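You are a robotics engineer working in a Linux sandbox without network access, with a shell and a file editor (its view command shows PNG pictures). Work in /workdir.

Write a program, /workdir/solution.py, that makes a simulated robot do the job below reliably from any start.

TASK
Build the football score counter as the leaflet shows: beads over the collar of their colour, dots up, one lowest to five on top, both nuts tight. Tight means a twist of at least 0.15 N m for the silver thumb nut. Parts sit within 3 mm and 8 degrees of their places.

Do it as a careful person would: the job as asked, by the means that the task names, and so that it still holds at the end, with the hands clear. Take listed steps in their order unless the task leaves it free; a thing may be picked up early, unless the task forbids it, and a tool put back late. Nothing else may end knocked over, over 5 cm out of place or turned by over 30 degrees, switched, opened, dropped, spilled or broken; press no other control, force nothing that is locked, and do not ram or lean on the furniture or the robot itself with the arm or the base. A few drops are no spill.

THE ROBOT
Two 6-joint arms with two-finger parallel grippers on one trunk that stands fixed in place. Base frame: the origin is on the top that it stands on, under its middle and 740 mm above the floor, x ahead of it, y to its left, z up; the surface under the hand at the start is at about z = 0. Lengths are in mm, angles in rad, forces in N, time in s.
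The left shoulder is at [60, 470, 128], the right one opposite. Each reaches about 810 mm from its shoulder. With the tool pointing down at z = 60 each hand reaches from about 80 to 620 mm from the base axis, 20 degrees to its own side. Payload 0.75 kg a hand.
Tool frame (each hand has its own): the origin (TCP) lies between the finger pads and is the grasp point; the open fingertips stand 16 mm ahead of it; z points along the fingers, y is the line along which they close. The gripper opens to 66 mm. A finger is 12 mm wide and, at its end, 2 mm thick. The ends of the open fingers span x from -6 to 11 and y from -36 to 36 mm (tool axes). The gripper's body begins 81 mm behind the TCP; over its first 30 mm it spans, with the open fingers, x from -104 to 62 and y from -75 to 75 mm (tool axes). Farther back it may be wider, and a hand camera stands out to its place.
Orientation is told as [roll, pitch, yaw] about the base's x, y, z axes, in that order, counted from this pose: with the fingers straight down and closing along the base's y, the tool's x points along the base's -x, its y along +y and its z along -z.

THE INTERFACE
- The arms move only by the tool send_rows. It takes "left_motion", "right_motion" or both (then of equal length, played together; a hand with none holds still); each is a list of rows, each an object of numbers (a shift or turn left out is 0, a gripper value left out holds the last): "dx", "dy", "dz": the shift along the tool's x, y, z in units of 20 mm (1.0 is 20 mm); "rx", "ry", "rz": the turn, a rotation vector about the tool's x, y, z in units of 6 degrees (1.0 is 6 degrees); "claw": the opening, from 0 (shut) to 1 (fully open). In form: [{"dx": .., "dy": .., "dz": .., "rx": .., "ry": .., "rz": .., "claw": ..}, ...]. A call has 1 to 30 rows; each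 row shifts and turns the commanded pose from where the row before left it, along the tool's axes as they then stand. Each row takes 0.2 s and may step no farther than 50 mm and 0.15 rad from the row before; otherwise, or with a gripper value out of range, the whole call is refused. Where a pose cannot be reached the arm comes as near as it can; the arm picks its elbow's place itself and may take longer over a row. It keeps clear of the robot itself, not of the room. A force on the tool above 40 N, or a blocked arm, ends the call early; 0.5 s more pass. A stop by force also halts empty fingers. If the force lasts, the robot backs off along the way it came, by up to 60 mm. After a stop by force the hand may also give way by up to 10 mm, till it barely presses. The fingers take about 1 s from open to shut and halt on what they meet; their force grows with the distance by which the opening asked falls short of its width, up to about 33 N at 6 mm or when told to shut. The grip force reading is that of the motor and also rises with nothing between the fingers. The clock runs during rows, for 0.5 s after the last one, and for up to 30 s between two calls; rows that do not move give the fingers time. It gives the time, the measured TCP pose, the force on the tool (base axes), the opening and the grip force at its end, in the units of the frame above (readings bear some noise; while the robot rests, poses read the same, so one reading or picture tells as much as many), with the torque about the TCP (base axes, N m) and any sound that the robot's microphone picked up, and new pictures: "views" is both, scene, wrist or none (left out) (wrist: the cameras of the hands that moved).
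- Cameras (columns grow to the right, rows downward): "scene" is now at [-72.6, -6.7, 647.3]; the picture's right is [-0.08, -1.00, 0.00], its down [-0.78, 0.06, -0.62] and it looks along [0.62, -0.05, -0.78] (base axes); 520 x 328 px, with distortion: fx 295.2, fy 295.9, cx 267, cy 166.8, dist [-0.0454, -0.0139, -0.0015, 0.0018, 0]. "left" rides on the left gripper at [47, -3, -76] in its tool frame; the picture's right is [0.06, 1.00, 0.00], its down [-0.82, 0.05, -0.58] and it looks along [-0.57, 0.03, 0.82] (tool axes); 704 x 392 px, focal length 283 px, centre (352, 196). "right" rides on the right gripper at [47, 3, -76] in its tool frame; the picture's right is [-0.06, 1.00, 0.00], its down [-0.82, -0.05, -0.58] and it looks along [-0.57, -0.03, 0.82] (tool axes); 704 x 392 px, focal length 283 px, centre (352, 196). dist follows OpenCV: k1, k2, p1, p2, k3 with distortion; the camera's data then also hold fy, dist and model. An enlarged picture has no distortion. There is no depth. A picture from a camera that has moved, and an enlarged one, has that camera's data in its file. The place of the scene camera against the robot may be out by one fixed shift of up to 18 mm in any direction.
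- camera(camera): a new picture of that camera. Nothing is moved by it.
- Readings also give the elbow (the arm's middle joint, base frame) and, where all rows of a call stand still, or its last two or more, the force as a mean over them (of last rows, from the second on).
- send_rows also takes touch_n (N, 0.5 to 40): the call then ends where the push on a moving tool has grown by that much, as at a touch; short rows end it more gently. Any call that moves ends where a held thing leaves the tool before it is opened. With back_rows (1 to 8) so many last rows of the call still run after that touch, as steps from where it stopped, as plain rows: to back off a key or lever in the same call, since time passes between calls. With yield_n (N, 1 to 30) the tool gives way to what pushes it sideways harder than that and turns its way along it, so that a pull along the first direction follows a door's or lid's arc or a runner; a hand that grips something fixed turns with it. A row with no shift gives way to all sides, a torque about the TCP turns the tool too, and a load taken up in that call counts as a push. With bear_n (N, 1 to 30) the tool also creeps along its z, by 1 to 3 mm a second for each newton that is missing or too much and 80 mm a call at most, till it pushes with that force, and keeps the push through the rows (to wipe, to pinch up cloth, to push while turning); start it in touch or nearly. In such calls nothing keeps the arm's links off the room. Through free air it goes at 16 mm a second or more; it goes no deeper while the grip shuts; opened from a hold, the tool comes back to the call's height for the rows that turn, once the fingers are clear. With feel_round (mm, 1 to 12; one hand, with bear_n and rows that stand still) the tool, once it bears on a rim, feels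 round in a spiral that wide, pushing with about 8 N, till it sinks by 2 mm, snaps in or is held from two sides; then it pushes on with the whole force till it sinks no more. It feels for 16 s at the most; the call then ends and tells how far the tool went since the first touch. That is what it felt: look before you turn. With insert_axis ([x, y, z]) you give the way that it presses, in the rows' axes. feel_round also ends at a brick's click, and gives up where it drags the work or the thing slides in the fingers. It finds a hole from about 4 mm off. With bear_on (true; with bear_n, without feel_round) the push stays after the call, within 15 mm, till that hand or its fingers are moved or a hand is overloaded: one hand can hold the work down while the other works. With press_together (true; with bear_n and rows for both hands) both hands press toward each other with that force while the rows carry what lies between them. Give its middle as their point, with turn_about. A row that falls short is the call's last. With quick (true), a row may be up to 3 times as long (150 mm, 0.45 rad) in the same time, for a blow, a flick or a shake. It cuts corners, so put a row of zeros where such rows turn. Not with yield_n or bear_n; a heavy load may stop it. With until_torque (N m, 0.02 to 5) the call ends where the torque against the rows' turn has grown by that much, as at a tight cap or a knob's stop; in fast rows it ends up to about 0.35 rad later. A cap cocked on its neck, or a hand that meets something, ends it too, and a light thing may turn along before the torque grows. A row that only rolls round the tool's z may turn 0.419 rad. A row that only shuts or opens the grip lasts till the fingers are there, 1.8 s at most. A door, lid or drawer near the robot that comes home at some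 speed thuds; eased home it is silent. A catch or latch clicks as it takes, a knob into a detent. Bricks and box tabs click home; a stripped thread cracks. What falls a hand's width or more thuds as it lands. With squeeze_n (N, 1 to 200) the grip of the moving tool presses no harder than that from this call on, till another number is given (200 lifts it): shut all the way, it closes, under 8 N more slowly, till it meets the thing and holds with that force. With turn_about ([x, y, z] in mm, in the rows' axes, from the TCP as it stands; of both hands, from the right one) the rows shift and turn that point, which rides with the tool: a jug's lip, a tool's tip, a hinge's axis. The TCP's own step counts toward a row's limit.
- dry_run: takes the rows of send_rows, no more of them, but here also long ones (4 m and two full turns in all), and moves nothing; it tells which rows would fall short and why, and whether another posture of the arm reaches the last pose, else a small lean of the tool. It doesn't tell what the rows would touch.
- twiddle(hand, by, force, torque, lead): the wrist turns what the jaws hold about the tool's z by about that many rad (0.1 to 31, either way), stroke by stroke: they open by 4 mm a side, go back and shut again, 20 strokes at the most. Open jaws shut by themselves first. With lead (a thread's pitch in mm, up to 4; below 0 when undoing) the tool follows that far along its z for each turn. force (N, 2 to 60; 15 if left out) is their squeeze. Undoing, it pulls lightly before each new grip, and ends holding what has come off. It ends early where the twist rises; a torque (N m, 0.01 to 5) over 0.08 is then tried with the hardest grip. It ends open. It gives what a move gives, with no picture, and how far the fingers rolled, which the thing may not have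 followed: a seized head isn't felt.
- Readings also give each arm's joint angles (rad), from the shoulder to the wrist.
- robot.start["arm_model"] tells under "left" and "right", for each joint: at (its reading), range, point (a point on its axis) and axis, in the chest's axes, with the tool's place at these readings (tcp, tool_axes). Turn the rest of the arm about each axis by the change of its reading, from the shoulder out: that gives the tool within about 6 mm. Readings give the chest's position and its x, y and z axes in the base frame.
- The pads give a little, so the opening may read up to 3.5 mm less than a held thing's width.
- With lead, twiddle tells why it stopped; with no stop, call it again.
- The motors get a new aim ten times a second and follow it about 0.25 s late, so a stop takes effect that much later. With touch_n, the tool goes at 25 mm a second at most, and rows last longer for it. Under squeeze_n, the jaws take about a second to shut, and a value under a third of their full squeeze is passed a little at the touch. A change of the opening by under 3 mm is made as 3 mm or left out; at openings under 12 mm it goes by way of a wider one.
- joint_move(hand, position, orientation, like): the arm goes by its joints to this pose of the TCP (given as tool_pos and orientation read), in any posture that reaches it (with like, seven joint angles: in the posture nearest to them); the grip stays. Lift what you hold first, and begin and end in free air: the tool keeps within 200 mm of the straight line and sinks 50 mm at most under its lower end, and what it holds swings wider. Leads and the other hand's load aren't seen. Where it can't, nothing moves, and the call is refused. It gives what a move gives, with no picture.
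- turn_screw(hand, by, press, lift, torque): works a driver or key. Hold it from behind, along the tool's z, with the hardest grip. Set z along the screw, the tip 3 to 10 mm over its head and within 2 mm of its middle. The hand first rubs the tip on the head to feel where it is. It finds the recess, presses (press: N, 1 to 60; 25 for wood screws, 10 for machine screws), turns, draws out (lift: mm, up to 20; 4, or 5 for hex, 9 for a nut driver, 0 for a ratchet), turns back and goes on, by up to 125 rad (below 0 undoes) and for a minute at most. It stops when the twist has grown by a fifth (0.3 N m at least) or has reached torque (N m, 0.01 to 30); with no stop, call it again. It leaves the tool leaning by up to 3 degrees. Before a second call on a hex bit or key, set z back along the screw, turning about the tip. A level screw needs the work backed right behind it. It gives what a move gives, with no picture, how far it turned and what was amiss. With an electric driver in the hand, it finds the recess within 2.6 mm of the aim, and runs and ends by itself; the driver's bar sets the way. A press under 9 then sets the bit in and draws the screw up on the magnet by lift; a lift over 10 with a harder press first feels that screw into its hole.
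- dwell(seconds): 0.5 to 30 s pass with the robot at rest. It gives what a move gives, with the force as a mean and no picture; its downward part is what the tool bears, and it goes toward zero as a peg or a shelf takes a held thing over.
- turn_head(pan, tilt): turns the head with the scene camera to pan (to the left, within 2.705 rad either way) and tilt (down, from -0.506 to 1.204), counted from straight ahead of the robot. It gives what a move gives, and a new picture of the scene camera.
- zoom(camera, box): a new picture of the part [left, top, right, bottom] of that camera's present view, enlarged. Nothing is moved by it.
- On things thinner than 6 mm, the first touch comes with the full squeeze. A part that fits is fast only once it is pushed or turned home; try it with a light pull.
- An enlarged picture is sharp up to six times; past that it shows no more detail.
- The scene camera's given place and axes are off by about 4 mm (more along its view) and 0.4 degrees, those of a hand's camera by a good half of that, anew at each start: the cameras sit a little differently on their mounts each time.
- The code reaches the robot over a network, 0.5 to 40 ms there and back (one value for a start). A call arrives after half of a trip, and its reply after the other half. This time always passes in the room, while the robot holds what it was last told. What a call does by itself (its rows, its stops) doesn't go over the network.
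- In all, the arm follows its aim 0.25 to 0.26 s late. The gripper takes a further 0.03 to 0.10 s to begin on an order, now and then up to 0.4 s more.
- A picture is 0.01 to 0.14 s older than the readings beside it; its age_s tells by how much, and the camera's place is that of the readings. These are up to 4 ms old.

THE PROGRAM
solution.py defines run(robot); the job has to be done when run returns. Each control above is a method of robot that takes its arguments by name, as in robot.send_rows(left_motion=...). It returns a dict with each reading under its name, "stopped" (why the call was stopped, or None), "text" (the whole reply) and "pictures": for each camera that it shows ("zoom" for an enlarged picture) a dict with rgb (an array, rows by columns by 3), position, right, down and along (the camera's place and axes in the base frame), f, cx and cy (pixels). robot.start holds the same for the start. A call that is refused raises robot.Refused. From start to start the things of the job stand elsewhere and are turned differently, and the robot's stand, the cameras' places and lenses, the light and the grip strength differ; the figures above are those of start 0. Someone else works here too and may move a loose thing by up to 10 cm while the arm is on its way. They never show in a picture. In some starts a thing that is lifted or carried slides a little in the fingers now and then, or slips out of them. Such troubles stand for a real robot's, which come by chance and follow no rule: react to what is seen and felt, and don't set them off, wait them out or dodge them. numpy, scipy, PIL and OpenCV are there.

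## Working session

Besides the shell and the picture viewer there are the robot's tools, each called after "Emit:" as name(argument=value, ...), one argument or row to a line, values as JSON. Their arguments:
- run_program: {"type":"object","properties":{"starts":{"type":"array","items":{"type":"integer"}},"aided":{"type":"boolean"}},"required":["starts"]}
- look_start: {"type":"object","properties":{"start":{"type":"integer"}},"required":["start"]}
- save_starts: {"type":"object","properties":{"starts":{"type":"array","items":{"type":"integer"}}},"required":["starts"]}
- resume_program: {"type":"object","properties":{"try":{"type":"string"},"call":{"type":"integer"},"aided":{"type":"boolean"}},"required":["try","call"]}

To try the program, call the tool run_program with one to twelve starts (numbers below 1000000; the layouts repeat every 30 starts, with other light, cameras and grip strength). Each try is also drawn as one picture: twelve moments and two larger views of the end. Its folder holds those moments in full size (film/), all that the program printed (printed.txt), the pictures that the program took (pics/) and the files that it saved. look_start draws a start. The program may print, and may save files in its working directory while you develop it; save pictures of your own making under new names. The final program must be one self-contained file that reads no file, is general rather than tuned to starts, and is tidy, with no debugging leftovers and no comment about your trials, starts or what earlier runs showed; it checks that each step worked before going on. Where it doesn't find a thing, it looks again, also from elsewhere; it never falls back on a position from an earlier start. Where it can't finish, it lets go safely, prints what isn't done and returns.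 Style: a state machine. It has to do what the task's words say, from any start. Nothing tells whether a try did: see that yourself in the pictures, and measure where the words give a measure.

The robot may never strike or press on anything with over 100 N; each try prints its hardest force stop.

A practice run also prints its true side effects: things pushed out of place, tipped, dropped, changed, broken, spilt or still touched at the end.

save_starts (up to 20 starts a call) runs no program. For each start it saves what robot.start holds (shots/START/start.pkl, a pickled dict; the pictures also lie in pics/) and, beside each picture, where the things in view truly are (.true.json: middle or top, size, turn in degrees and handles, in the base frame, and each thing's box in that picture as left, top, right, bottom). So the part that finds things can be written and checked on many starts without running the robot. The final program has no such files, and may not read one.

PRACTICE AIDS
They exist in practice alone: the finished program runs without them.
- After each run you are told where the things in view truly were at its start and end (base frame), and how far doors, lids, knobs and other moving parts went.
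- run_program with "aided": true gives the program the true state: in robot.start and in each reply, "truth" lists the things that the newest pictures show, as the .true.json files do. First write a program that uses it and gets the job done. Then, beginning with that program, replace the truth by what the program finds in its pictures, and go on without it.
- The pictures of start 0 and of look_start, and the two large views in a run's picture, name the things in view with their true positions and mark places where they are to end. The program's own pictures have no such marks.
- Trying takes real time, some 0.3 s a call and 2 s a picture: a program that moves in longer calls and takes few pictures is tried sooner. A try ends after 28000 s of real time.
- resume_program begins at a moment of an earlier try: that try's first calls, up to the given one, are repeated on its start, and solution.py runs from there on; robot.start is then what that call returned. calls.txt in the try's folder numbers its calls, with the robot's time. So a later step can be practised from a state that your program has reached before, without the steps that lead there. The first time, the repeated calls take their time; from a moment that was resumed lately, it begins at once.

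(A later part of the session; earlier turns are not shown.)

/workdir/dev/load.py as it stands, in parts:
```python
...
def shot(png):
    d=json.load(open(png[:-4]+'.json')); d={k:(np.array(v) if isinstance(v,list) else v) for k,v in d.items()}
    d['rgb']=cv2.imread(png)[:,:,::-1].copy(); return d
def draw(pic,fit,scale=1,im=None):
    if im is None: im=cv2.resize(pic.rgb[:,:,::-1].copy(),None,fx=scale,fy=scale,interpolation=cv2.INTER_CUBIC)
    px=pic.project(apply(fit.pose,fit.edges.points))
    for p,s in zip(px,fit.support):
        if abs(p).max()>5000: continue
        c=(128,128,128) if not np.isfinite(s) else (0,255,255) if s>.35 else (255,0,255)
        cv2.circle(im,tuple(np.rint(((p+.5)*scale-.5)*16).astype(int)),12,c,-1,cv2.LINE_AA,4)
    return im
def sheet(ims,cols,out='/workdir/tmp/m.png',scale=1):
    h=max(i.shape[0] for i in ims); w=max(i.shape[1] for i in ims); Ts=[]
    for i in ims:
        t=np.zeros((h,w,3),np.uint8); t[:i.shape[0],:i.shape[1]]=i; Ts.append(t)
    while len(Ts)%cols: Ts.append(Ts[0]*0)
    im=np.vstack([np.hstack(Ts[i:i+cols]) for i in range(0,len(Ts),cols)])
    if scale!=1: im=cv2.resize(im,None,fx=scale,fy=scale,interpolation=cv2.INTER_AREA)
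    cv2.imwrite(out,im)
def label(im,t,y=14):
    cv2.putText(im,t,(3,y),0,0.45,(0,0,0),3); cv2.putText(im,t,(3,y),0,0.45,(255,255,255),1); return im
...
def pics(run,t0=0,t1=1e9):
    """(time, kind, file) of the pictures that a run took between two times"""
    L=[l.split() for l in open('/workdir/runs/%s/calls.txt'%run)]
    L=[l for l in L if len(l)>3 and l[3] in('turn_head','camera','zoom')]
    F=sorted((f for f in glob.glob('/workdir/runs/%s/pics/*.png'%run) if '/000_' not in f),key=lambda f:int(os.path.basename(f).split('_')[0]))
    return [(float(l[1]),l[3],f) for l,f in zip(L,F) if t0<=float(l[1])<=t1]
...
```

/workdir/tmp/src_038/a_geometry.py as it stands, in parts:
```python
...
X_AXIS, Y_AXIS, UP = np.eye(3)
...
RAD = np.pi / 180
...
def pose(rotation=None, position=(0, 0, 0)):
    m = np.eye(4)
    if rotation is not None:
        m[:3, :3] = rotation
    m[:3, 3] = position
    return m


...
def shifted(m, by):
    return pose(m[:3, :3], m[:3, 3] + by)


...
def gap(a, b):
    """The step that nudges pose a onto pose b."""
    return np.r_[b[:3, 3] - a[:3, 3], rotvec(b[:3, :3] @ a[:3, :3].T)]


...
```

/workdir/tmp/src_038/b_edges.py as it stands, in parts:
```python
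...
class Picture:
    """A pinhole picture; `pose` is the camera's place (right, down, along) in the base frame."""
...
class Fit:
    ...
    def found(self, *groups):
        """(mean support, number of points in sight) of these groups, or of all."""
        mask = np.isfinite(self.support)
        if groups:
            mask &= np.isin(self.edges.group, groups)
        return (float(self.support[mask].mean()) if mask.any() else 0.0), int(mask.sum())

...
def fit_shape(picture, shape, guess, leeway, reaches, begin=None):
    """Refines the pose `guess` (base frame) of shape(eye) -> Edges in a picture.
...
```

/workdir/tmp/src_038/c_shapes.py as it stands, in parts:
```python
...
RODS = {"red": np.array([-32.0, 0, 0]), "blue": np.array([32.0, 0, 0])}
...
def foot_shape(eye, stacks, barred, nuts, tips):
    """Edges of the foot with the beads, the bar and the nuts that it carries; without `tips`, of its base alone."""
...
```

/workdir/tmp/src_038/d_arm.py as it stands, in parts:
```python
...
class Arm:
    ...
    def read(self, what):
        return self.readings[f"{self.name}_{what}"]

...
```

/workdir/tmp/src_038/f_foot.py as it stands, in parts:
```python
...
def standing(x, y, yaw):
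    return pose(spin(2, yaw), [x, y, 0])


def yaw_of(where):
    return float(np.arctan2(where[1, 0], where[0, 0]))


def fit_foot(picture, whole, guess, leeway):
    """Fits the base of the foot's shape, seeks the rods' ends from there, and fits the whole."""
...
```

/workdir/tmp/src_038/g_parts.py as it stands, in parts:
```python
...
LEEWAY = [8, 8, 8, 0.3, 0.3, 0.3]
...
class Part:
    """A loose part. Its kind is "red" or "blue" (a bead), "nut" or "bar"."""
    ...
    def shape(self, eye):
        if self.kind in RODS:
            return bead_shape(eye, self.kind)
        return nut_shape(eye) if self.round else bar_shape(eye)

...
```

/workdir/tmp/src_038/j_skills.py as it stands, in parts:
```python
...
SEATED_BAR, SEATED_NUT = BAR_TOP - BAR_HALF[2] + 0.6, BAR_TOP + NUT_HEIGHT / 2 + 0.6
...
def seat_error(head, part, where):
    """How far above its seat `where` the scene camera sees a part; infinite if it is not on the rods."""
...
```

View /workdir/tmp/m.png

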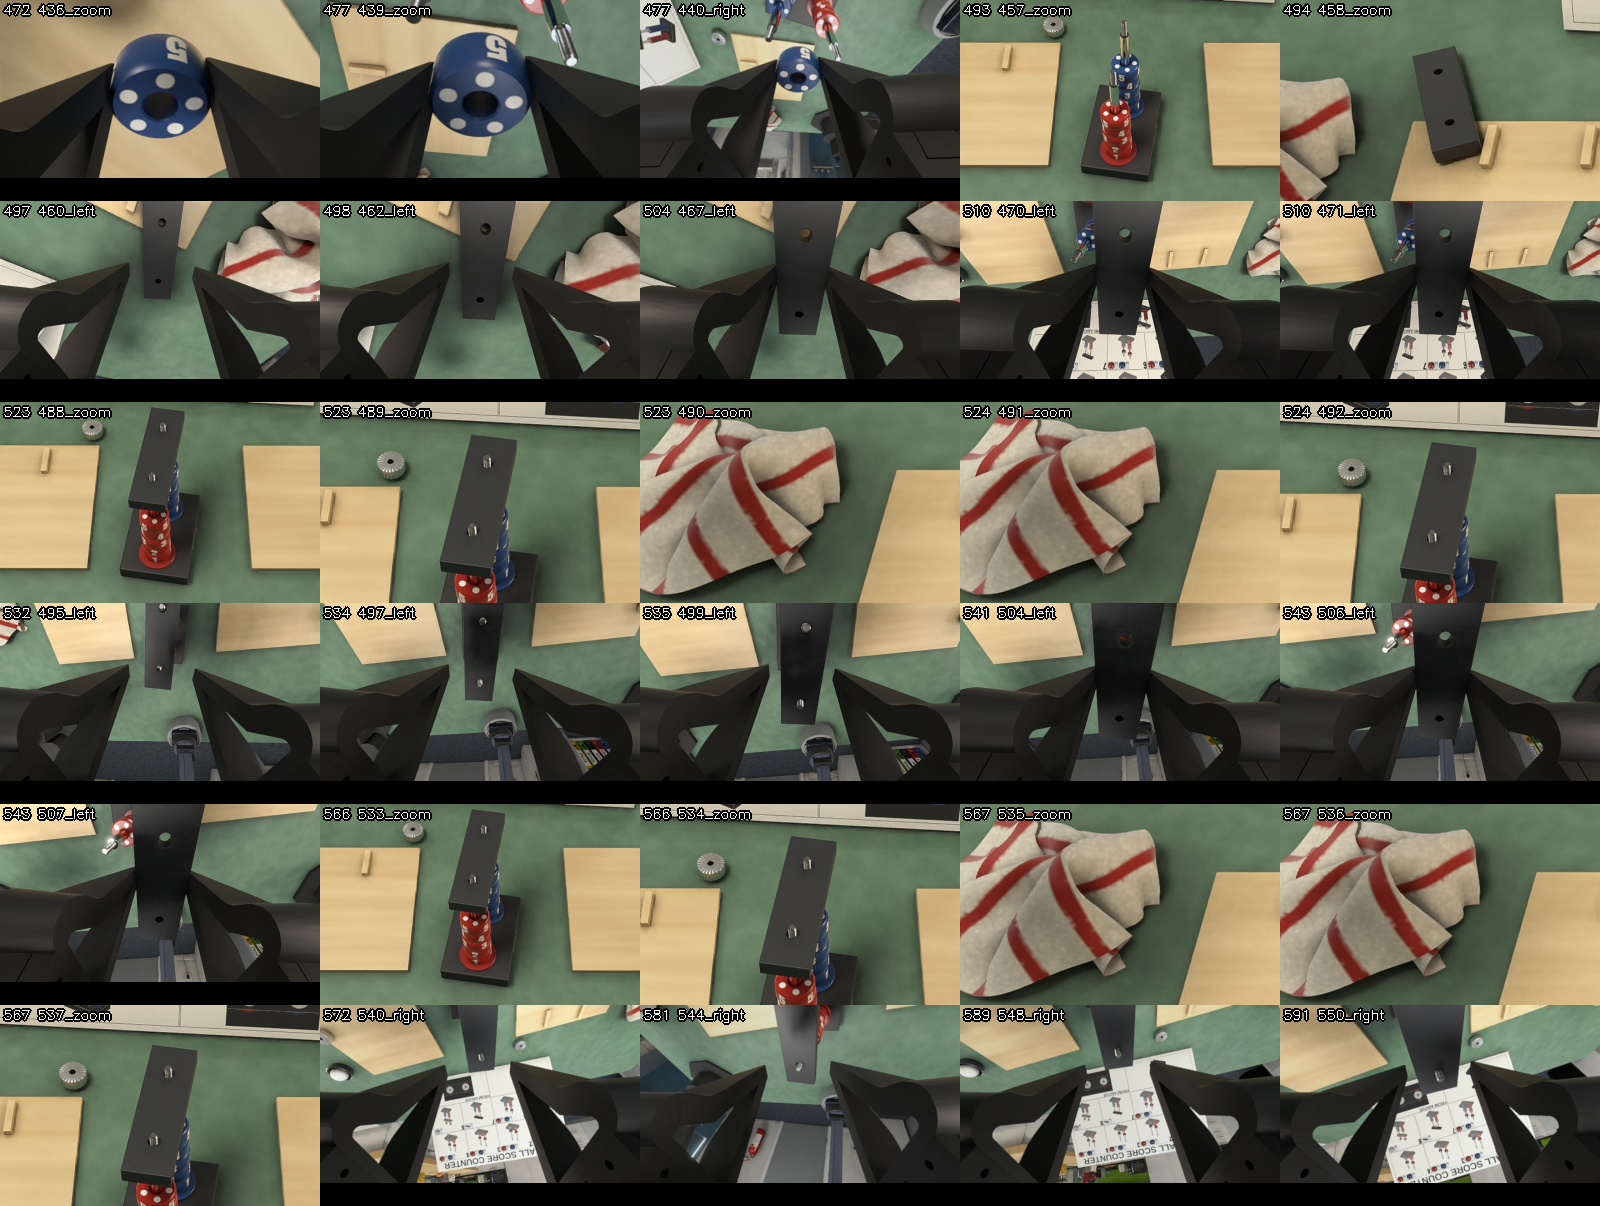

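```bash
cd /workdir && cat > tmp/t25.py <<'EOF'
exec(open('/workdir/dev/load.py').read())
def log(*a,**k): print(*[('%.2f'%x if isinstance(x,(float,np.floating)) else x) for x in a])
class H:
    def __init__(s,p): s.p=p
    def look(s,*a): return s.p
D='/workdir/runs/038_start422/pics/'; ims=[]
for a,b in (('488','489'),('533','534')):
    p=Picture(shot(D+a+'_zoom.png')); q=Picture(shot(D+b+'_zoom.png'))
    stacks=dict.fromkeys(RODS,5); sh=lambda eye,tips=True: foot_shape(eye,stacks,False,[],tips)
    g=standing(280,30,-9*RAD); f=fit_foot(p,sh,g,[12,12,15,.01,.01,.1]); print('first',f.pose[:3,3],yaw_of(f.pose)/RAD)
    shift=np.array([280,30,0])-f.pose[:3,3]
    for pp in (p,q): pp.pose=shifted(pp.pose,shift)
    f=fit_foot(p,sh,g,[12,12,1.5,.01,.01,.1]); print(f.pose[:3,3],gap(g,f.pose)[3:]/RAD,[f.found(k) for k in ('tip','rod','box','collar')])
    part=Part('bar',None); print(seat_error(H(q),part,f.pose@pose(None,SEATED_BAR*UP)), part.centre, part.pose[:3,2])
    fit=fit_shape(q,part.shape,part.pose,LEEWAY,[3]); ims+= [draw(p,f),draw(q,fit)]
sheet(ims,2)
EOF
python tmp/t25.py; grep -h "seat the end bar" runs/03[12]*/log.txt runs/029*/log.txt | cut -c1-100
```

```text
first [273.08  22.25  -1.5 ] -8.606517792423233
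[279.95  30.     0.08] [ 0.01 -0.09  0.39] [(0.6075537918183038, 100), (0.01005739623630447, 96), (0.7123461108012289, 38), (0.9222642391104033, 48)]
  seat the end bar height 0.26 aside 0.37 tilt 7.30 q 0.59
inf [266.66  28.78 189.66] [ 0.03 -0.12  0.99]
first [273.34  22.3   -2.19] -8.6050699267173
[279.96  29.99   0.07] [ 0.04 -0.05  0.39] [(0.6062502826049313, 100), (0.01353711858329511, 96), (0.7113354980045307, 38), (0.9162094381978743, 48)]
  seat the end bar height 0.52 aside 0.14 tilt 7.03 q 0.56
inf [267.17  29.22 189.33] [ 0.03 -0.12  0.99]
  seat the end bar height 0.53 aside 0.02 tilt 0.21 q 0.62
  seat the end bar height -0.28 aside 0.38 tilt 1.01 q 0.65
  seat the end bar height -0.13 aside 0.19 tilt 0.79 q 0.57
  seat the end bar height 0.71 aside 0.37 tilt 0.58 q 0.58
  seat the end bar height -0.50 aside 0.07 tilt 0.53 q 0.58
  seat the end bar height 0.73 aside 0.59 tilt 0.42 q 0.65
  seat the end bar height -0.58 aside 0.22 tilt 1.41 q 0.52
  seat the end bar height 1.21 aside 0.10 tilt 0.58 q 0.63
  seat the end bar height -0.07 aside 0.30 tilt 1.17 q 0.58
  seat the end bar height -0.38 aside 0.25 tilt 0.86 q 0.64
  seat the end bar height 1.10 aside 0.19 tilt 0.65 q 0.62
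  seat the end bar height 0.67 aside 0.61 tilt 1.24 q 0.61
  seat the end bar height -15.87 aside 4.17 tilt 8.45 q 0.24
  seat the end bar height 0.28 aside 0.37 tilt 0.90 q 0.60
  seat the end bar height -15.37 aside 0.36 tilt 5.48 q 0.29
  seat the end bar height 1.21 aside 0.69 tilt 1.00 q 0.64
  seat the end bar height 5.54 aside 10.56 tilt 7.37 q 0.22
  seat the end bar height -1.54 aside 6.67 tilt 9.66 q 0.24
  seat the end bar height 3.17 aside 7.78 tilt 6.29 q 0.24
  seat the end bar height -0.38 aside 7.57 tilt 14.54 q 0.24
  seat the end bar height 3.46 aside 8.27 tilt 1.68 q 0.24
  seat the end bar height 2.17 aside 8.01 tilt 5.33 q 0.24
  seat the end bar height -0.59 aside 7.22 tilt 13.53 q 0.24
  seat the end bar height -0.61 aside 7.37 tilt 14.69 q 0.23
  seat the end bar height 3.32 aside 7.86 tilt 5.29 q 0.24
  seat the end bar height 3.35 aside 8.20 tilt 2.41 q 0.24
  seat the end bar height 3.34 aside 8.41 tilt 0.30 q 0.24
  seat the end bar height -3.68 aside 0.39 tilt 15.44 q 0.20
  seat the end bar height -0.22 aside 0.52 tilt 0.44 q 0.71
  seat the end bar height -14.93 aside 1.16 tilt 6.88 q 0.24
  seat the end bar height -0.16 aside 0.84 tilt 1.19 q 0.67
  seat the end bar height -15.53 aside 1.29 tilt 10.44 q 0.23
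  seat the end bar height 0.48 aside 0.82 tilt 0.64 q 0.70
  seat the end bar height 17.09 aside 1.54 tilt 23.18 q 0.11
  seat the end bar height 1.22 aside 0.51 tilt 0.57 q 0.66
  seat the end bar height 1.74 aside 7.52 tilt 21.31 q 0.24
  seat the end bar height -0.52 aside 0.99 tilt 0.58 q 0.67
  seat the end bar height -7.63 aside 7.80 tilt 5.02 q 0.26
  seat the end bar height 0.38 aside 0.21 tilt 0.98 q 0.60
  seat the end bar height -10.44 aside 2.64 tilt 10.27 q 0.22
  seat the end bar height 0.18 aside 0.52 tilt 0.51 q 0.64
  seat the end bar height 7.19 aside 7.74 tilt 3.26 q 0.27
  seat the end bar height 0.31 aside 0.55 tilt 0.38 q 0.59
  seat the end bar height -6.02 aside 8.89 tilt 2.19 q 0.27
  seat the end bar height 0.77 aside 0.05 tilt 1.97 q 0.58
  seat the end bar height 1.81 aside 0.32 tilt 0.36 q 0.64
  seat the end bar height 5.17 aside 0.88 tilt 0.20 q 0.71
  seat the end bar height 4.56 aside 0.60 tilt 0.21 q 0.70
  seat the end bar height 5.20 aside 0.23 tilt 0.29 q 0.69
  seat the end bar height 5.24 aside 0.51 tilt 0.27 q 0.70
  seat the end bar height 4.94 aside 0.05 tilt 0.10 q 0.68
  seat the end bar height 0.42 aside 0.63 tilt 0.51 q 0.68
  seat the end bar height 0.17 aside 0.62 tilt 1.06 q 0.60
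  seat the end bar height 3.08 aside 0.02 tilt 0.55 q 0.66
  seat the end bar height 0.75 aside 0.91 tilt 0.28 q 0.56
  seat the end bar height 1.56 aside 0.05 tilt 0.17 q 0.60
  seat the end bar height -0.58 aside 0.25 tilt 1.78 q 0.59
  seat the end bar height 0.35 aside 0.32 tilt 0.37 q 0.65
  seat the end bar height -0.33 aside 0.60 tilt 0.66 q 0.65
  seat the end bar height 0.11 aside 1.01 tilt 0.73 q 0.68
```

View /workdir/tmp/m.png

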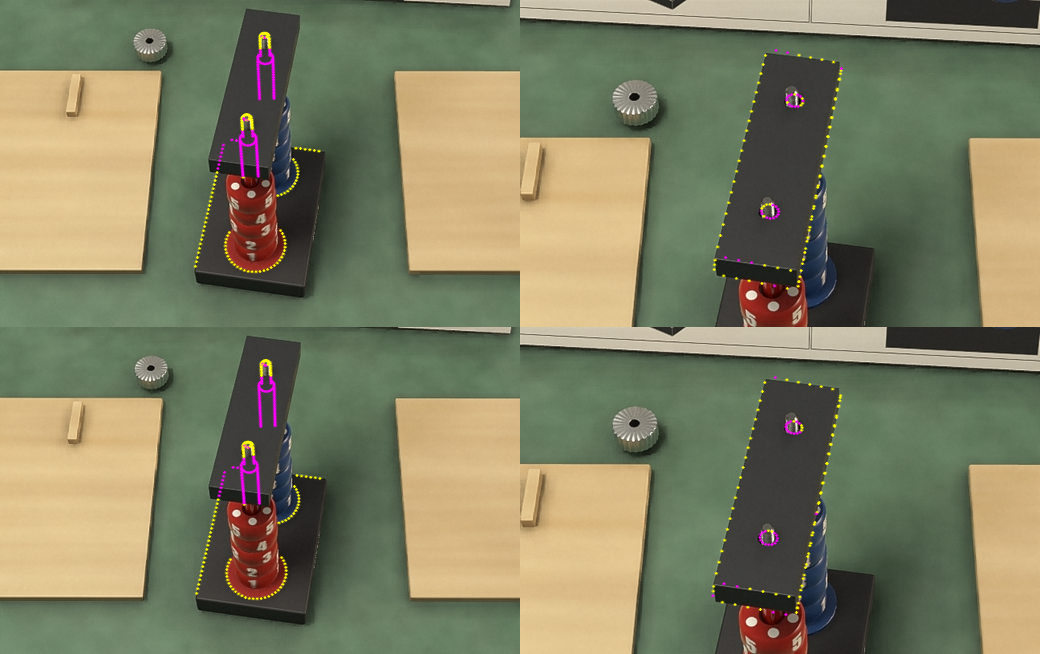

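```bash
cd /workdir && cat src/b_edges.py src/c_shapes.py
```

```text
# ---------------------------------------------------------------- pictures and edge fitting

# The change of Lab colour that an edge shows from inside to outside; zeros stand for any change.
ANY, RED, BLUE, LIGHTER, DARKER = range(5)
EDGE_COLOUR = np.array([[0, 0, 0], [0, -1.6, 0], [0, -0.4, 1.5], [1, 0, 0], [-1, 0, 0]], np.float32)
CHROMA_WEIGHT = np.array([1, 1.7, 1.7], np.float32)


def shot_pose(shot):
    axes = np.stack([shot["right"], shot["down"], shot["along"]], 1)
    return pose(Rotation.from_matrix(axes).as_matrix(), shot["position"])


class Picture:
    """A pinhole picture; `pose` is the camera's place (right, down, along) in the base frame."""

    def __init__(self, shot):
        rgb = np.ascontiguousarray(shot["rgb"])
        self.f, self.centre = float(shot["f"]), np.array([shot["cx"], shot["cy"]], float) - 0.5
        if shot.get("dist") is not None:
            lens = np.array([[self.f, 0, self.centre[0]], [0, shot["fy"], self.centre[1]], [0, 0, 1]])
            plain = lens.copy()
            plain[1, 1] = self.f
            rgb = cv2.undistort(rgb, lens, np.asarray(shot["dist"], float), None, plain)
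        self.rgb = rgb
        self.lab = cv2.cvtColor(rgb.astype(np.float32) / 255, cv2.COLOR_RGB2Lab)
        self.size = np.array(rgb.shape[1::-1])
        self.pose = shot_pose(shot)
        self.hidden = np.zeros(rgb.shape[:2], bool)
        self._grain = {}

    def pixels(self, points):
        """Pixels of points given in the camera's frame."""
        return self.f * points[..., :2] / np.maximum(points[..., 2:], 1.0) + self.centre

    @property
    def eye(self):
        return self.pose[:3, 3]

    def project(self, points):
        return self.pixels(apply(inv(self.pose), points))

    def ray(self, pixel):
        flat = (np.asarray(pixel, float) - self.centre) / self.f
        return unit(np.concatenate([flat, np.ones(flat.shape[:-1] + (1,))], -1)) @ self.pose[:3, :3].T

    def at_height(self, pixel, z):
        ray = self.ray(pixel)
        return self.eye + ray * (z - self.eye[2]) / np.minimum(ray[..., 2:], -1e-3)

    def shows(self, pixels, margin=2):
        inside = np.all((pixels >= margin) & (pixels <= self.size - 1 - margin), -1)
        index = np.clip(np.rint(pixels), 0, self.size - 1).astype(int)
        return inside & ~self.hidden[index[..., 1], index[..., 0]]

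    def hull(self, points, grow=0.0):
        """The mask of the hull of these points (base frame), grown by so many mm."""
        mask = np.zeros(self.hidden.shape, np.uint8)
        seen = apply(inv(self.pose), points)
        seen = seen[seen[:, 2] > 5]
        if len(seen) > 2:
            corners = cv2.convexHull(np.rint(np.clip(self.pixels(seen), -2e4, 2e4)).astype(np.int32))
            cv2.fillConvexPoly(mask, corners, 1)
            cv2.polylines(mask, [corners], True, 1, int(np.clip(2 * grow * self.f / seen[:, 2].max(), 1, 200)))
        return mask > 0

    def behind(self, blocks, grow=0.0):
        """The mask of what these blocks cover."""
        hulls = [self.hull(block.corners(), grow) for block in blocks]
        return functools.reduce(np.logical_or, hulls, np.zeros_like(self.hidden))

    def grain(self, blur):
        """Two channels that hold strength and doubled direction of the edges, smoothed by `blur`."""
        if "sharp" not in self._grain:
            smooth = cv2.GaussianBlur(self.lab * CHROMA_WEIGHT, (0, 0), 1.0)
            dx, dy = (cv2.Sobel(smooth, cv2.CV_32F, k, 1 - k, scale=0.125) for k in (1, 0))
            xx, yy, xy = (dx * dx).sum(2), (dy * dy).sum(2), (dx * dy).sum(2)
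            self._grain["sharp"] = np.dstack([xx - yy, 2 * xy]) / (xx + yy + 2.0 ** 2)[..., None]
        if blur not in self._grain:
            free = self._grain["sharp"] * ~self.hidden[..., None]
            self._grain[blur] = cv2.GaussianBlur(free, (0, 0), blur) * np.float32(np.hypot(1, blur / 1.6))
        return self._grain[blur]

    def sample(self, pixels, image=None):
        """Colours at a 2-d array of pixels."""
        return cv2.remap(self.lab if image is None else image, pixels.astype(np.float32), None,
                         cv2.INTER_LINEAR, borderMode=cv2.BORDER_REPLICATE)


class Edges:
    """Points on the edges of a shape, with tangents, outward directions, kinds and group names."""

    def __init__(self):
        self.parts = []

    def add(self, points, tangents, outward, kind, group, keep=None):
        rows = np.concatenate(np.broadcast_arrays(points, tangents, outward), 1)
        rows = rows if keep is None else rows[keep]
        self.parts.append((rows, kind, group))

    def circle(self, centre, radius, count, kind, group, keep=None):
        """A level circle; keep(outward, points) picks the part that is in sight."""
        out = around(count)
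        points = np.asarray(centre) + radius * out
        self.add(points, np.cross(UP, out), out, kind, group, None if keep is None else keep(out, points))

    def line(self, a, b, outward, count, kind, group):
        share = (np.arange(count)[:, None] + 0.5) / count
        self.add(a + (b - a) * share, unit(b - a), outward, kind, group)

    def flanks(self, eye, centre, radius, low, high, count, kind, group):
        """The two outlines of an upright cylinder."""
        to_eye = (eye - centre) * [1, 1, 0]
        cos = radius / max(norm(to_eye), 1e-6)
        if cos < 0.8:
            for side in (-1, 1):
                out = cos * unit(to_eye) + side * np.sqrt(1 - cos * cos) * np.cross(UP, unit(to_eye))
                foot = np.asarray(centre) * [1, 1, 0] + radius * out
                self.line(foot + low * UP, foot + high * UP, out, count, kind, group)

    def outline(self, eye, corners, count, kind, group):
        """The outline of the convex body that has these corners."""
        seen = (corners - eye) @ swing(UP, -eye)
        flat = seen[:, :2] / seen[:, 2:]
        loop = cv2.convexHull(flat.astype(np.float32), returnPoints=False).ravel()
        loop = np.r_[loop, loop[0]]
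        way = np.r_[0, np.cumsum(np.linalg.norm(np.diff(flat[loop], axis=0), axis=1))]
        before, points, after = (np.stack([np.interp((np.arange(count) + lag) / count % 1, way / way[-1], values)
                                           for values in corners[loop].T], 1) for lag in (0.2, 0.5, 0.8))
        self.add(points, unit(after - before), unit(points - corners.mean(0)), kind, group)

    def done(self, keep=None):
        rows = np.concatenate([p[0] for p in self.parts])
        self.kind = np.concatenate([np.full(len(p[0]), p[1]) for p in self.parts])
        self.group = np.concatenate([np.full(len(p[0]), p[2]) for p in self.parts])
        if keep is not None:
            mask = keep(rows[:, :3], self.group)
            rows, self.kind, self.group = rows[mask], self.kind[mask], self.group[mask]
        self.points, self.tangents, self.outward = rows[:, :3], rows[:, 3:6], rows[:, 6:]
        return self


def behind_cylinder(eye, points, centre, radius, low, high):
    """Which points an upright cylinder hides from the eye."""
    way = eye - points
    rise = np.where(np.abs(way[:, 2]) < 1e-6, 1e-6, way[:, 2])
    first, last = np.sort(np.stack([low - points[:, 2], high - points[:, 2]]) / rise, 0).clip(0, 1)
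    offset = (np.asarray(centre) - points)[:, :2]
    nearest = np.clip((offset * way[:, :2]).sum(1) / ((way[:, :2] ** 2).sum(1) + 1e-9), first, last)
    return (last > first) & (np.linalg.norm(way[:, :2] * nearest[:, None] - offset, axis=1) < radius)


def edge_normals(picture, seen, edges):
    """Pixels and outward normals of edges whose shape stands at `seen` in the camera's frame."""
    points = apply(seen, edges.points)
    pixels = picture.pixels(points)
    along = unit(picture.pixels(points + 0.1 * edges.tangents @ seen[:3, :3].T) - pixels)
    normals = np.stack([along[:, 1], -along[:, 0]], 1)
    out = picture.pixels(points + 0.1 * edges.outward @ seen[:3, :3].T) - pixels
    return pixels, normals * np.where((normals * out).sum(1) < 0, -1, 1)[:, None]


def edge_profiles(picture, pixels, normals, kinds, reach):
    """The strength of the wanted colour change along each normal, and the offsets in pixels."""
    step = 0.5 if reach <= 6 else 1.0
    offsets = np.arange(-np.ceil(reach) - 4, np.ceil(reach) + 4.01, step)
    line = pixels[:, None] + offsets[None, :, None] * normals[:, None]
    aside = normals[:, None, ::-1] * [1, -1]
    colours = sum(picture.sample(line + shift * aside) for shift in (-1.5, -0.5, 0.5, 1.5)) / 4
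    change = ndimage.gaussian_filter1d(colours, 1.0 / step, axis=1, order=1) / step
    strength = np.where((kinds == ANY)[:, None], np.linalg.norm(change * CHROMA_WEIGHT, axis=2),
                        np.einsum("nsc,nc->ns", change, EDGE_COLOUR[kinds]))
    keep = np.abs(offsets) <= reach + 1
    return (strength * picture.shows(line))[:, keep].clip(0), offsets[keep]


def edge_candidates(strength, offsets, most=4):
    """Offsets and weights (0 to 1) of the strongest peaks of each profile."""
    left, mid, right = strength[:, :-2], strength[:, 1:-1], strength[:, 2:]
    height = np.where((mid > left) & (mid >= right) & (left > 0) & (right > 0), mid, 0)
    best = np.argsort(-height, axis=1)[:, :most]
    left, mid, right, height = (np.take_along_axis(a, best, 1) for a in (left, mid, right, height))
    fine = 0.5 * (left - right) / np.minimum(left - 2 * mid + right, -1e-6)
    where = offsets[1:-1][best] + fine.clip(-0.5, 0.5) * (offsets[1] - offsets[0])
    power = np.maximum(height - 0.7, 0) ** 2
    return where, power / (power + 2.0 ** 2) * (0.5 + 0.5 * height / (height[:, :1] + 1e-6))


def score_poses(picture, edges, poses, blur):
    """How well each of these poses (base frame) lays the edges onto edges of the picture."""
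    seen = (inv(picture.pose) @ np.asarray(poses)).astype(np.float32)
    turn = seen[:, :3, :3].transpose(0, 2, 1)
    points = edges.points.astype(np.float32) @ turn + seen[:, None, :3, 3]
    pixels = picture.pixels(points)
    tangents = edges.tangents.astype(np.float32) @ turn
    u, v = np.moveaxis(tangents[..., :2] * points[..., 2:] - points[..., :2] * tangents[..., 2:], -1, 0)
    grain = picture.sample(pixels, picture.grain(blur))
    match = (grain[..., 0] * (v * v - u * u) - grain[..., 1] * 2 * u * v) / (u * u + v * v + 1e-9)
    match = np.where(edges.group == "calm", -np.hypot(grain[..., 0], grain[..., 1]), match)
    return (match * picture.shows(pixels)).sum(1) / max((edges.group != "calm").sum(), 1)


def spread_poses(centre, covariance, picture, points, pitch, sigmas=3.0, most=3000):
    """A grid of poses round `centre`, so fine that the points' pixels move by about `pitch`."""
    root = np.linalg.cholesky(covariance)
    base = picture.project(apply(centre, points))
    moves = np.stack([(picture.project(apply(nudged(centre, 0.01 * step), points)) - base).ravel() * 100
                      for step in root.T], 1) / np.sqrt(len(points))
    _, sizes, ways = np.linalg.svd(moves, full_matrices=False)
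    while True:
        counts = np.floor(sigmas * sizes / pitch + 0.5).astype(int)
        if np.prod(2 * counts + 1.0) <= 2 * most:
            break
        pitch *= 1.15
    grid = np.array(list(itertools.product(*[np.arange(-n, n + 1) * pitch / max(s, 1e-9)
                                             for n, s in zip(counts, sizes)])))
    grid = grid[np.linalg.norm(grid, axis=1) <= sigmas]
    steps = grid @ ways @ root.T
    poses = np.tile(np.eye(4), (len(steps), 1, 1))
    poses[:, :3, :3] = Rotation.from_rotvec(steps[:, 3:]).as_matrix() @ centre[:3, :3]
    poses[:, :3, 3] = centre[:3, 3] + steps[:, :3]
    return poses, np.linalg.norm(grid, axis=1), pitch


class Fit:
    """A shape's pose as fitted to a picture, with the share of each edge group that was found."""

    def __init__(self, where, information, edges, support):
        self.pose, self.information = where, information
        self.edges, self.support = edges, support

    def found(self, *groups):
        """(mean support, number of points in sight) of these groups, or of all."""
        mask = np.isfinite(self.support)
        if groups:
            mask &= np.isin(self.edges.group, groups)
        return (float(self.support[mask].mean()) if mask.any() else 0.0), int(mask.sum())

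    def quality(self):
        """The mean support, lessened where few points are in sight."""
        support, count = self.found()
        return support * count / (count + 10)


def fit_shape(picture, shape, guess, leeway, reaches, begin=None):
    """Refines the pose `guess` (base frame) of shape(eye) -> Edges in a picture.

    leeway is the spread of the guess: six sigmas (mm, rad) or a covariance.
    reaches lists how far edges are sought in each round, in pixels."""
    leeway = np.asarray(leeway, float)
    prior = np.diag(leeway ** -2) if leeway.ndim == 1 else np.linalg.inv(leeway)
    to_camera, where = inv(picture.pose), guess if begin is None else begin
    for reach in reaches:
        edges = shape(apply(inv(where), picture.eye))
        pixels, normals = edge_normals(picture, to_camera @ where, edges)
        use = picture.shows(pixels, 3) & ~np.isin(edges.group, ("streaks", "calm"))
        support = np.full(len(use), np.nan)
        if use.sum() < 8:
            return Fit(where, prior, edges, support)
        pixels, normals, points = pixels[use], normals[use], edges.points[use]
        offsets, weights = edge_candidates(*edge_profiles(picture, pixels, normals, edges.kind[use], reach))
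        for width in np.geomspace(0.6 * reach, max(0.2 * reach, 0.6), 5):
            arms = points @ where[:3, :3].T
            seen = apply(to_camera, arms + where[:3, 3])
            misses = offsets - ((picture.pixels(seen) - pixels) * normals).sum(1, keepdims=True)
            shares = weights * np.exp(-0.5 * (misses / width) ** 2)
            trust = shares.sum(1) / (shares.sum(1) + 0.15)
            miss = (shares * misses).sum(1) / (shares.sum(1) + 1e-9)
            depth = np.maximum(seen[:, 2:], 1.0)
            slope = picture.f / depth * np.c_[normals, -(normals * seen[:, :2] / depth).sum(1)]
            slope = slope @ to_camera[:3, :3]
            jacobian = np.c_[slope, np.cross(arms, slope)]
            weighted = jacobian.T * trust / (2.0 * width) ** 2
            information = weighted @ jacobian + prior
            where = nudged(where, np.linalg.solve(information, weighted @ miss + prior @ gap(where, guess)))
        support[use] = (weights * np.exp(-0.5 * (misses / 1.2) ** 2)).max(1)
    return Fit(where, information, edges, support)

# ---------------------------------------------------------------- the shapes of the parts

# The foot's frame lies on the table under its middle; x points from the red rod to the blue one.
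FOOT_HALF, FOOT_HEIGHT = np.array([60.0, 41.0]), 19.7
COLLAR_RADIUS, COLLAR_TOP, PILE_BASE = 22.17, 23.5, 25.0
RODS = {"red": np.array([-32.0, 0, 0]), "blue": np.array([32.0, 0, 0])}
ROD_RADIUS, SHOULDER, THREAD_RADIUS, ROD_TOP = 4.96, 164.4, 3.0, 187.0
BEAD_RADIUS, BEAD_HEIGHT = 16.0, 18.0
BAR_HALF = np.array([60.0, 18.0, 7.0])
BAR_TOP = SHOULDER + 2 * BAR_HALF[2]
NUT_RADIUS, NUT_HEIGHT = 14.3, 19.0


def footprint(pitch):
    """Points about `pitch` apart on the table under the foot: all of them, and those on its outline."""
    grid = np.array(list(itertools.product(*[np.linspace(-h, h, int(2 * h / pitch) + 2) for h in FOOT_HALF], [0])))
    return grid, grid[np.any(np.isclose(np.abs(grid[:, :2]), FOOT_HALF), 1)]


def foot_shape(eye, stacks, barred, nuts, tips):
    """Edges of the foot with the beads, the bar and the nuts that it carries; without `tips`, of its base alone."""
    edges = Edges()
    for axis, side in itertools.product((0, 1), (-1, 1)):
        out, along = side * np.eye(3)[axis], np.eye(3)[1 - axis] * (FOOT_HALF[1 - axis] - 4)
        beyond = eye @ out - FOOT_HALF[axis]
        if beyond < 0 or beyond > 0.5 * eye[2]:
            middle = out * FOOT_HALF[axis] + UP * (FOOT_HEIGHT - 0.2 if beyond < 0 else 2.35)
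            edges.line(middle - along, middle + along, out, int(FOOT_HALF[1 - axis] / 2), ANY, "box")
    piles = {colour: PILE_BASE + count * BEAD_HEIGHT for colour, count in stacks.items()}
    for colour, rod in RODS.items():
        edges.circle(rod + UP * COLLAR_TOP, COLLAR_RADIUS, 48, RED if colour == "red" else BLUE, "collar")
        if tips:
            edges.flanks(eye, rod, ROD_RADIUS, max(60, piles[colour] + 4), SHOULDER - 2, 24, ANY, "rod")
        if tips and colour not in nuts:
            bare = BAR_TOP if barred else SHOULDER
            edges.flanks(eye, rod, THREAD_RADIUS, bare + 1.5, ROD_TOP - 2, 8 if barred else 12, ANY, "tip")
            edges.circle(rod + UP * SHOULDER, ROD_RADIUS, 24, ANY, "shoulder")
            edges.circle(rod + UP * (ROD_TOP - 1.29), 2.9, 20, ANY, "tip", lambda out, _: out @ (eye - rod) < 0)
            edges.circle(rod + UP * ROD_TOP, 1.98, 16, ANY, "tip")

    def in_sight(points, groups):
        seen = np.ones(len(points), bool)
        for colour, rod in RODS.items():
            own = np.linalg.norm((points - rod)[:, :2], axis=1) < 5.5
            seen &= own | ~behind_cylinder(eye, points, rod, ROD_RADIUS + 1, 0, ROD_TOP)
            seen &= (groups != "shoulder") | ~behind_cylinder(eye, points, rod, 3.3, SHOULDER, ROD_TOP)
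            if stacks[colour]:
                seen &= ~behind_cylinder(eye, points, rod, BEAD_RADIUS + 1.5, COLLAR_TOP, piles[colour])
            if colour in nuts:
                seen &= ~behind_cylinder(eye, points, rod, NUT_RADIUS + 1, BAR_TOP, BAR_TOP + NUT_HEIGHT)
        for level in SHOULDER + BAR_HALF[2] * np.arange(3) if barred else ():
            crossing = points + (eye - points) * (level - points[:, 2:]) / (eye[2] - points[:, 2:])
            seen &= (points[:, 2] > level) | np.any(np.abs(crossing[:, :2]) > BAR_HALF[:2] + 2, 1)
        return seen

    return edges.done(in_sight)


# The frames of the loose parts lie in their middles, with z toward the dots or the nut's head.
BEAD_CORNERS = np.concatenate([radius * around(64) + side * level * UP for side in (-1, 1)
                               for radius, level in ((BEAD_RADIUS, 7.0), (15.52, 7.8), (14.6, 9.0))])
BORE_RADIUS, DOT_RING, DOT_RADIUS = 5.63, 10.53, 2.73
NUT_CORE, NUT_RIB, NUT_NECK, BOSS_RADIUS = 13.63, 0.7, -2.76, 7.33
NUT_HALO = np.concatenate([radius * around(24) + level * UP for radius, level in ((17, 12), (17, -5), (9.5, -12))])


def bead_shape(eye, colour, dots=0):
    edges, side = Edges(), unit(eye)[2]
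    edges.outline(eye, BEAD_CORNERS, 72, RED if colour == "red" else BLUE, "outline")
    if abs(side) > 0.25:
        edges.circle(np.sign(side) * 8.35 * UP, BORE_RADIUS, 32, ANY, "hole", lambda out, _: out @ unit(eye) < 0.55)
    for k in range(dots if side > 0.25 else 0):
        edges.circle(DOT_RING * heading(2 * np.pi * k / dots) + 9.23 * UP, DOT_RADIUS, 14, DARKER, "dots")
    return edges.done()


def nut_shape(eye, ribs=False):
    """Edges of a nut: with `ribs` exact, else smooth and with the streaks that the ribs mirror."""
    edges, side = Edges(), unit(eye)[2]
    top, neck, bottom, boss, core = NUT_HEIGHT / 2, NUT_NECK, -NUT_HEIGHT / 2, BOSS_RADIUS, NUT_CORE
    marks = [(0, 1, 0), (0.25, 0.5, -0.6), (0.5, 0, 0), (0.75, 0.5, 0.6)] if ribs else [(0, 0.3, 0), (0.5, 0.3, 0)]

    def broadside(out, points, all_round):
        near = ((eye - points) * out).sum(1) > 0
        return (near | all_round) & (np.abs(np.cross(UP, out) @ unit(eye)) < 0.93)

    for level, way in ((top, 1), (neck, -1)):
        facing = way * (eye[2] - level) > 0
        for phase, height, slope in marks:
            out = around(24) @ spin(2, (phase - 0.5) * np.pi / 12).T
            points = (core + height * NUT_RIB) * out + (level - way * (0.55 if height else 0.15)) * UP
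            edges.add(points, unit(np.cross(UP, out) + slope * out), out, ANY, "rim" if facing else "wall",
                      broadside(out, points, facing and abs(side) > 0.25))
    if abs(side) < 0.95:
        edges.flanks(eye, 0 * UP, core + 0.8 * NUT_RIB, neck + 0.5, top - 0.5, int(7 - 5 * side ** 2), ANY, "wall")
        edges.flanks(eye, 0 * UP, boss, bottom + 0.5, neck - 0.5, 4, ANY, "boss")
    edges.circle(bottom * UP, boss - 0.2, 32, ANY, "boss", functools.partial(broadside, all_round=side < -0.25))
    if abs(side) > 0.2:
        edges.circle((top - 0.4 if side > 0 else bottom + 1) * UP, 3.37, 32, LIGHTER, "hole")
    if not ribs:
        out = around(24)
        for level in (neck + 3.5, top - 3.5):
            edges.add(core * out + level * UP, UP, out, ANY, "streaks", out @ unit(eye) > 0.45)
        if abs(side) > 0.4:
            edges.add(10.5 * out + (top if side > 0 else neck) * UP, out, np.cross(UP, out), ANY, "streaks")
        edges.outline(eye, NUT_HALO, 30, ANY, "calm")

    def in_sight(points, groups):
        covered = np.where(groups == "boss", behind_cylinder(eye, points, 0 * UP, NUT_RADIUS, neck, top),
                           behind_cylinder(eye, points, 0 * UP, boss, bottom, neck))
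        return np.isin(groups, ("hole", "calm")) | ~covered

    return edges.done(in_sight)


def bar_shape(eye):
    edges, half = Edges(), BAR_HALF - 0.22
    for axis, a, b in itertools.product(range(3), (-1, 1), (-1, 1)):
        along, first, second = np.roll(np.eye(3), -axis, 0) * [[1], [a], [b]]
        middle = (first + second) * half
        facing = [(eye - middle) @ normal > 0 for normal in (first, second)]
        if any(facing):
            edges.line(middle - along * (half - 1.5), middle + along * (half - 1.5), second if facing[0] else first,
                       int(half[axis] / 3) + 1, ANY, "crease" if all(facing) else "outline")
    for rod in RODS.values() if abs(unit(eye)[2]) > 0.3 else ():
        edges.circle(rod + np.sign(eye[2]) * 6.5 * UP, 3.7, 16, LIGHTER, "hole")
    return edges.done()
```

```bash
cd /workdir && cat > tmp/show.py <<'EOF'
import sys
exec(open('/workdir/dev/load.py').read())
run,t0,t1=sys.argv[1],float(sys.argv[2]),float(sys.argv[3]); only=sys.argv[4] if len(sys.argv)>4 else ''
P=pics(run,t0,t1); ims=[]; k=0
while k<len(P):
    t,kind,f=P[k]
    if kind=='camera' and 'scene' in f: k+=7; continue
    k+=1
    d=json.load(open(f[:-4]+'.json')); head=d['position'][2]>550 and d['position'][0]<50
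    if (only=='hand' and head) or (only=='head' and not head): continue
    im=cv2.imread(f); im=cv2.resize(im,(260,int(260*im.shape[0]/im.shape[1])),interpolation=cv2.INTER_AREA)
    ims.append(label(im,'%.0f %s'%(t,os.path.basename(f)[:-4])))
print(len(ims)); sheet(ims[:42],6)
EOF
python tmp/show.py 038_start422 594 880 hand
```

```text
28
```

View /workdir/tmp/m.png

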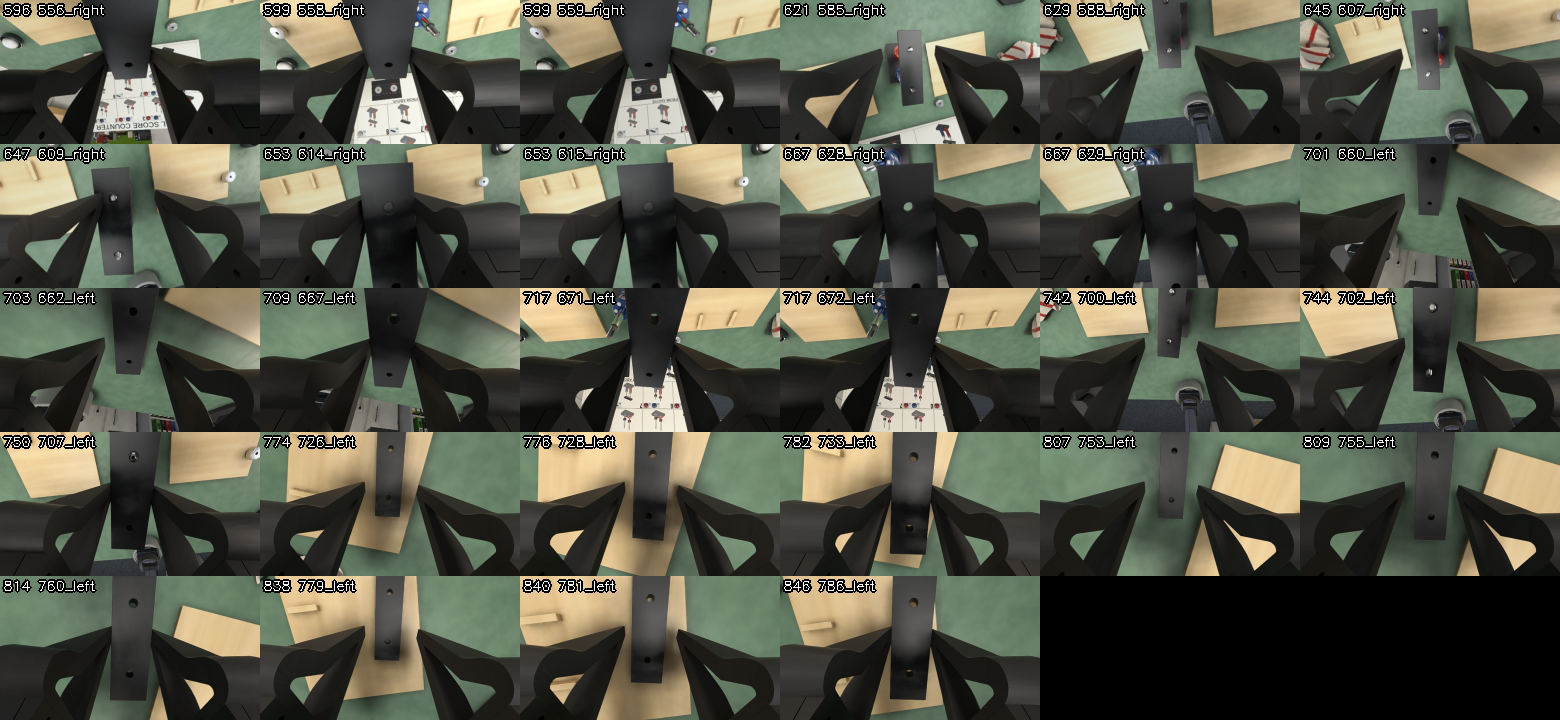

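```bash
cd /workdir && awk '$2>=850 && $4!="zoom"{printf "%s:%s ", $2, substr($4,1,4)}' runs/038_start425/calls.txt | cut -c1-3000; echo; python tmp/show.py 038_start425 900 1050
```

```text
863.0:send 863.0:came 865.2:send 865.2:came 884.1:send 884.1:came 898.1:send 902.1:send 902.1:came 907.0:send 907.0:came 916.7:send 916.7:came 937.8:send 938.5:join 939.5:send 940.8:turn 940.8:came 944.2:send 944.3:came 946.6:send 946.6:came 963.5:send 963.5:came 970.5:send 974.5:send 974.5:came 979.4:send 979.4:came 987.2:send 987.3:came 991.8:send 992.5:join 993.4:send 994.6:turn 994.6:came 1012.2:send 1012.3:came 1014.5:send 1014.5:came 1032.8:send 1032.9:came 1046.9:send 1051.0:send 1051.0:came 1058.4:send 1058.4:came 1068.0:send 1068.0:came 1091.6:send 1092.3:join 1093.2:send 1094.4:turn 1094.4:came 1100.0:send 1100.0:came 1102.3:send 1102.3:came 1121.6:send 1121.6:came 1136.5:send 1140.5:send 1140.5:came 1143.0:send 1143.0:came 1155.2:send 1155.2:came 1157.2:send 1158.0:join 1158.9:send 1159.6:join 1160.5:send 1161.2:join 1162.2:send 1162.9:join 1163.8:send 

58
```

View /workdir/runs/038_start425/film.png

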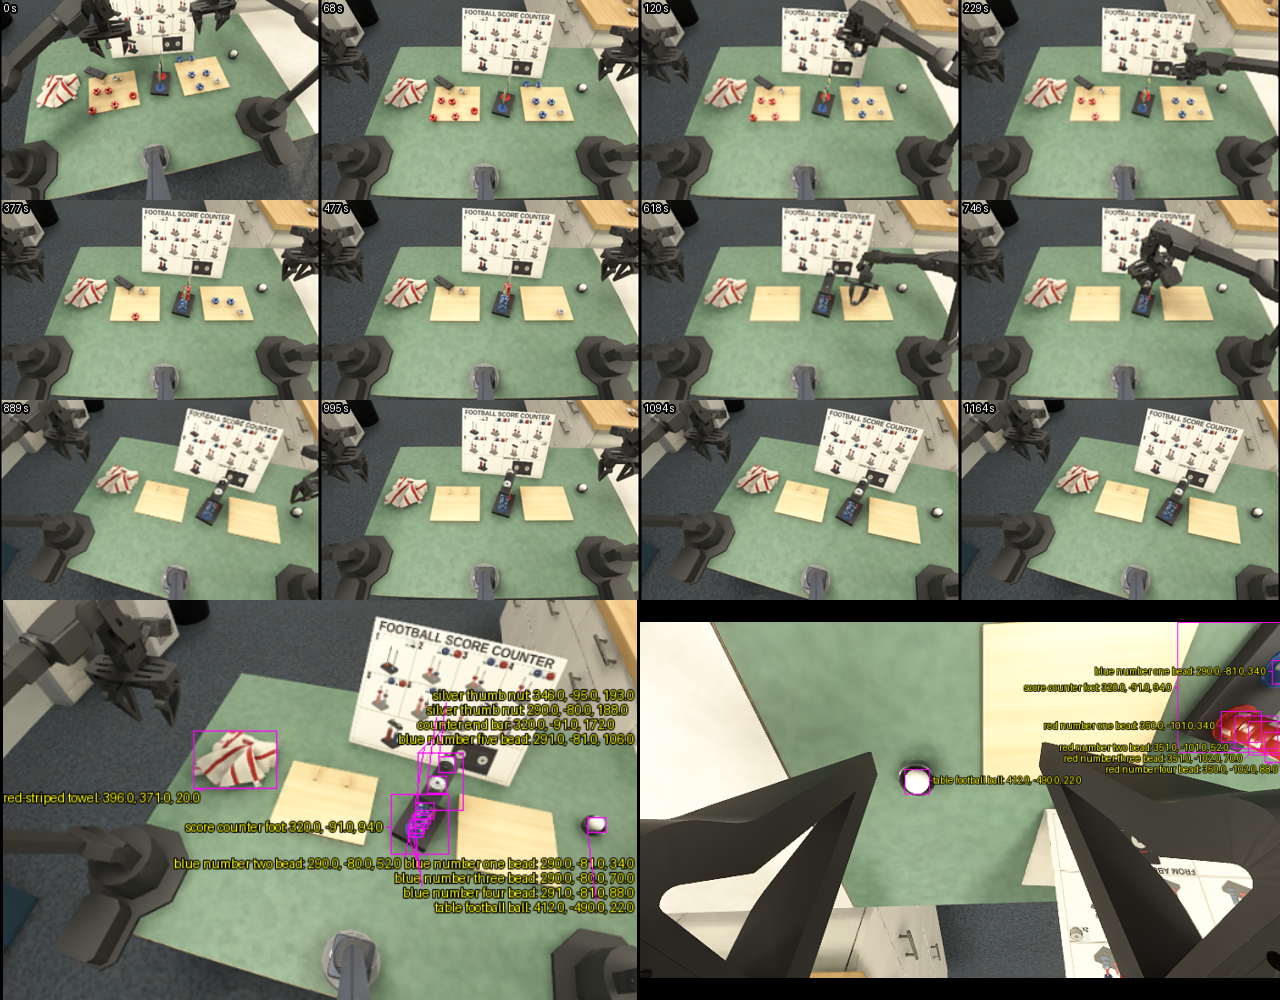

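```bash
cd /workdir && awk '$2>=735 && $2<=800 {printf "%s:%s:%s ", $1, $2, substr($4,1,4)}' runs/038_start425/calls.txt | cut -c1-3000; echo; python tmp/show.py 038_start425 745 790
```

```text
584:739.6:send 585:740.3:join 586:741.5:send 587:744.6:send 588:744.6:zoom 589:745.5:join 590:746.3:join 591:747.0:join 592:748.9:send 593:756.4:send 594:757.2:join 595:758.3:send 596:761.6:send 597:761.6:zoom 598:763.9:send 599:771.3:send 600:772.0:join 601:773.1:send 602:773.9:send 603:774.0:zoom 604:775.4:send 605:776.7:send 606:777.6:send 607:778.6:send 608:779.5:send 609:780.2:join 610:781.3:send 611:782.6:send 612:786.2:send 613:786.2:came 614:786.2:zoom 615:786.2:zoom 616:786.3:zoom 617:786.3:zoom 618:786.3:zoom 619:786.4:zoom 620:786.6:zoom 621:789.5:send 622:789.5:came 623:791.8:send 624:791.8:came 625:791.9:zoom 626:794.1:zoom 627:796.4:zoom 628:798.7:zoom 

4
```

```bash
cd /workdir && awk '$2>=660 && $2<=742 {printf "%s:%s:%s ", $1, $2, substr($4,1,4)}' runs/038_start425/calls.txt | cut -c1-3000; echo; python tmp/show.py 038_start425 690 815
```

```text
554:661.9:send 555:662.6:join 556:663.7:send 557:666.9:send 558:666.9:zoom 559:669.1:send 560:676.6:send 561:677.4:join 562:678.5:send 563:681.6:send 564:681.6:zoom 565:683.7:send 566:690.8:send 567:691.5:join 568:692.6:send 569:695.8:send 570:695.8:zoom 571:697.8:send 572:708.9:send 573:709.6:join 574:710.8:send 575:713.9:send 576:713.9:zoom 577:716.0:send 578:723.9:send 579:724.6:join 580:725.7:send 581:728.8:send 582:728.8:zoom 583:730.9:send 584:739.6:send 585:740.3:join 586:741.5:send 

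18
```

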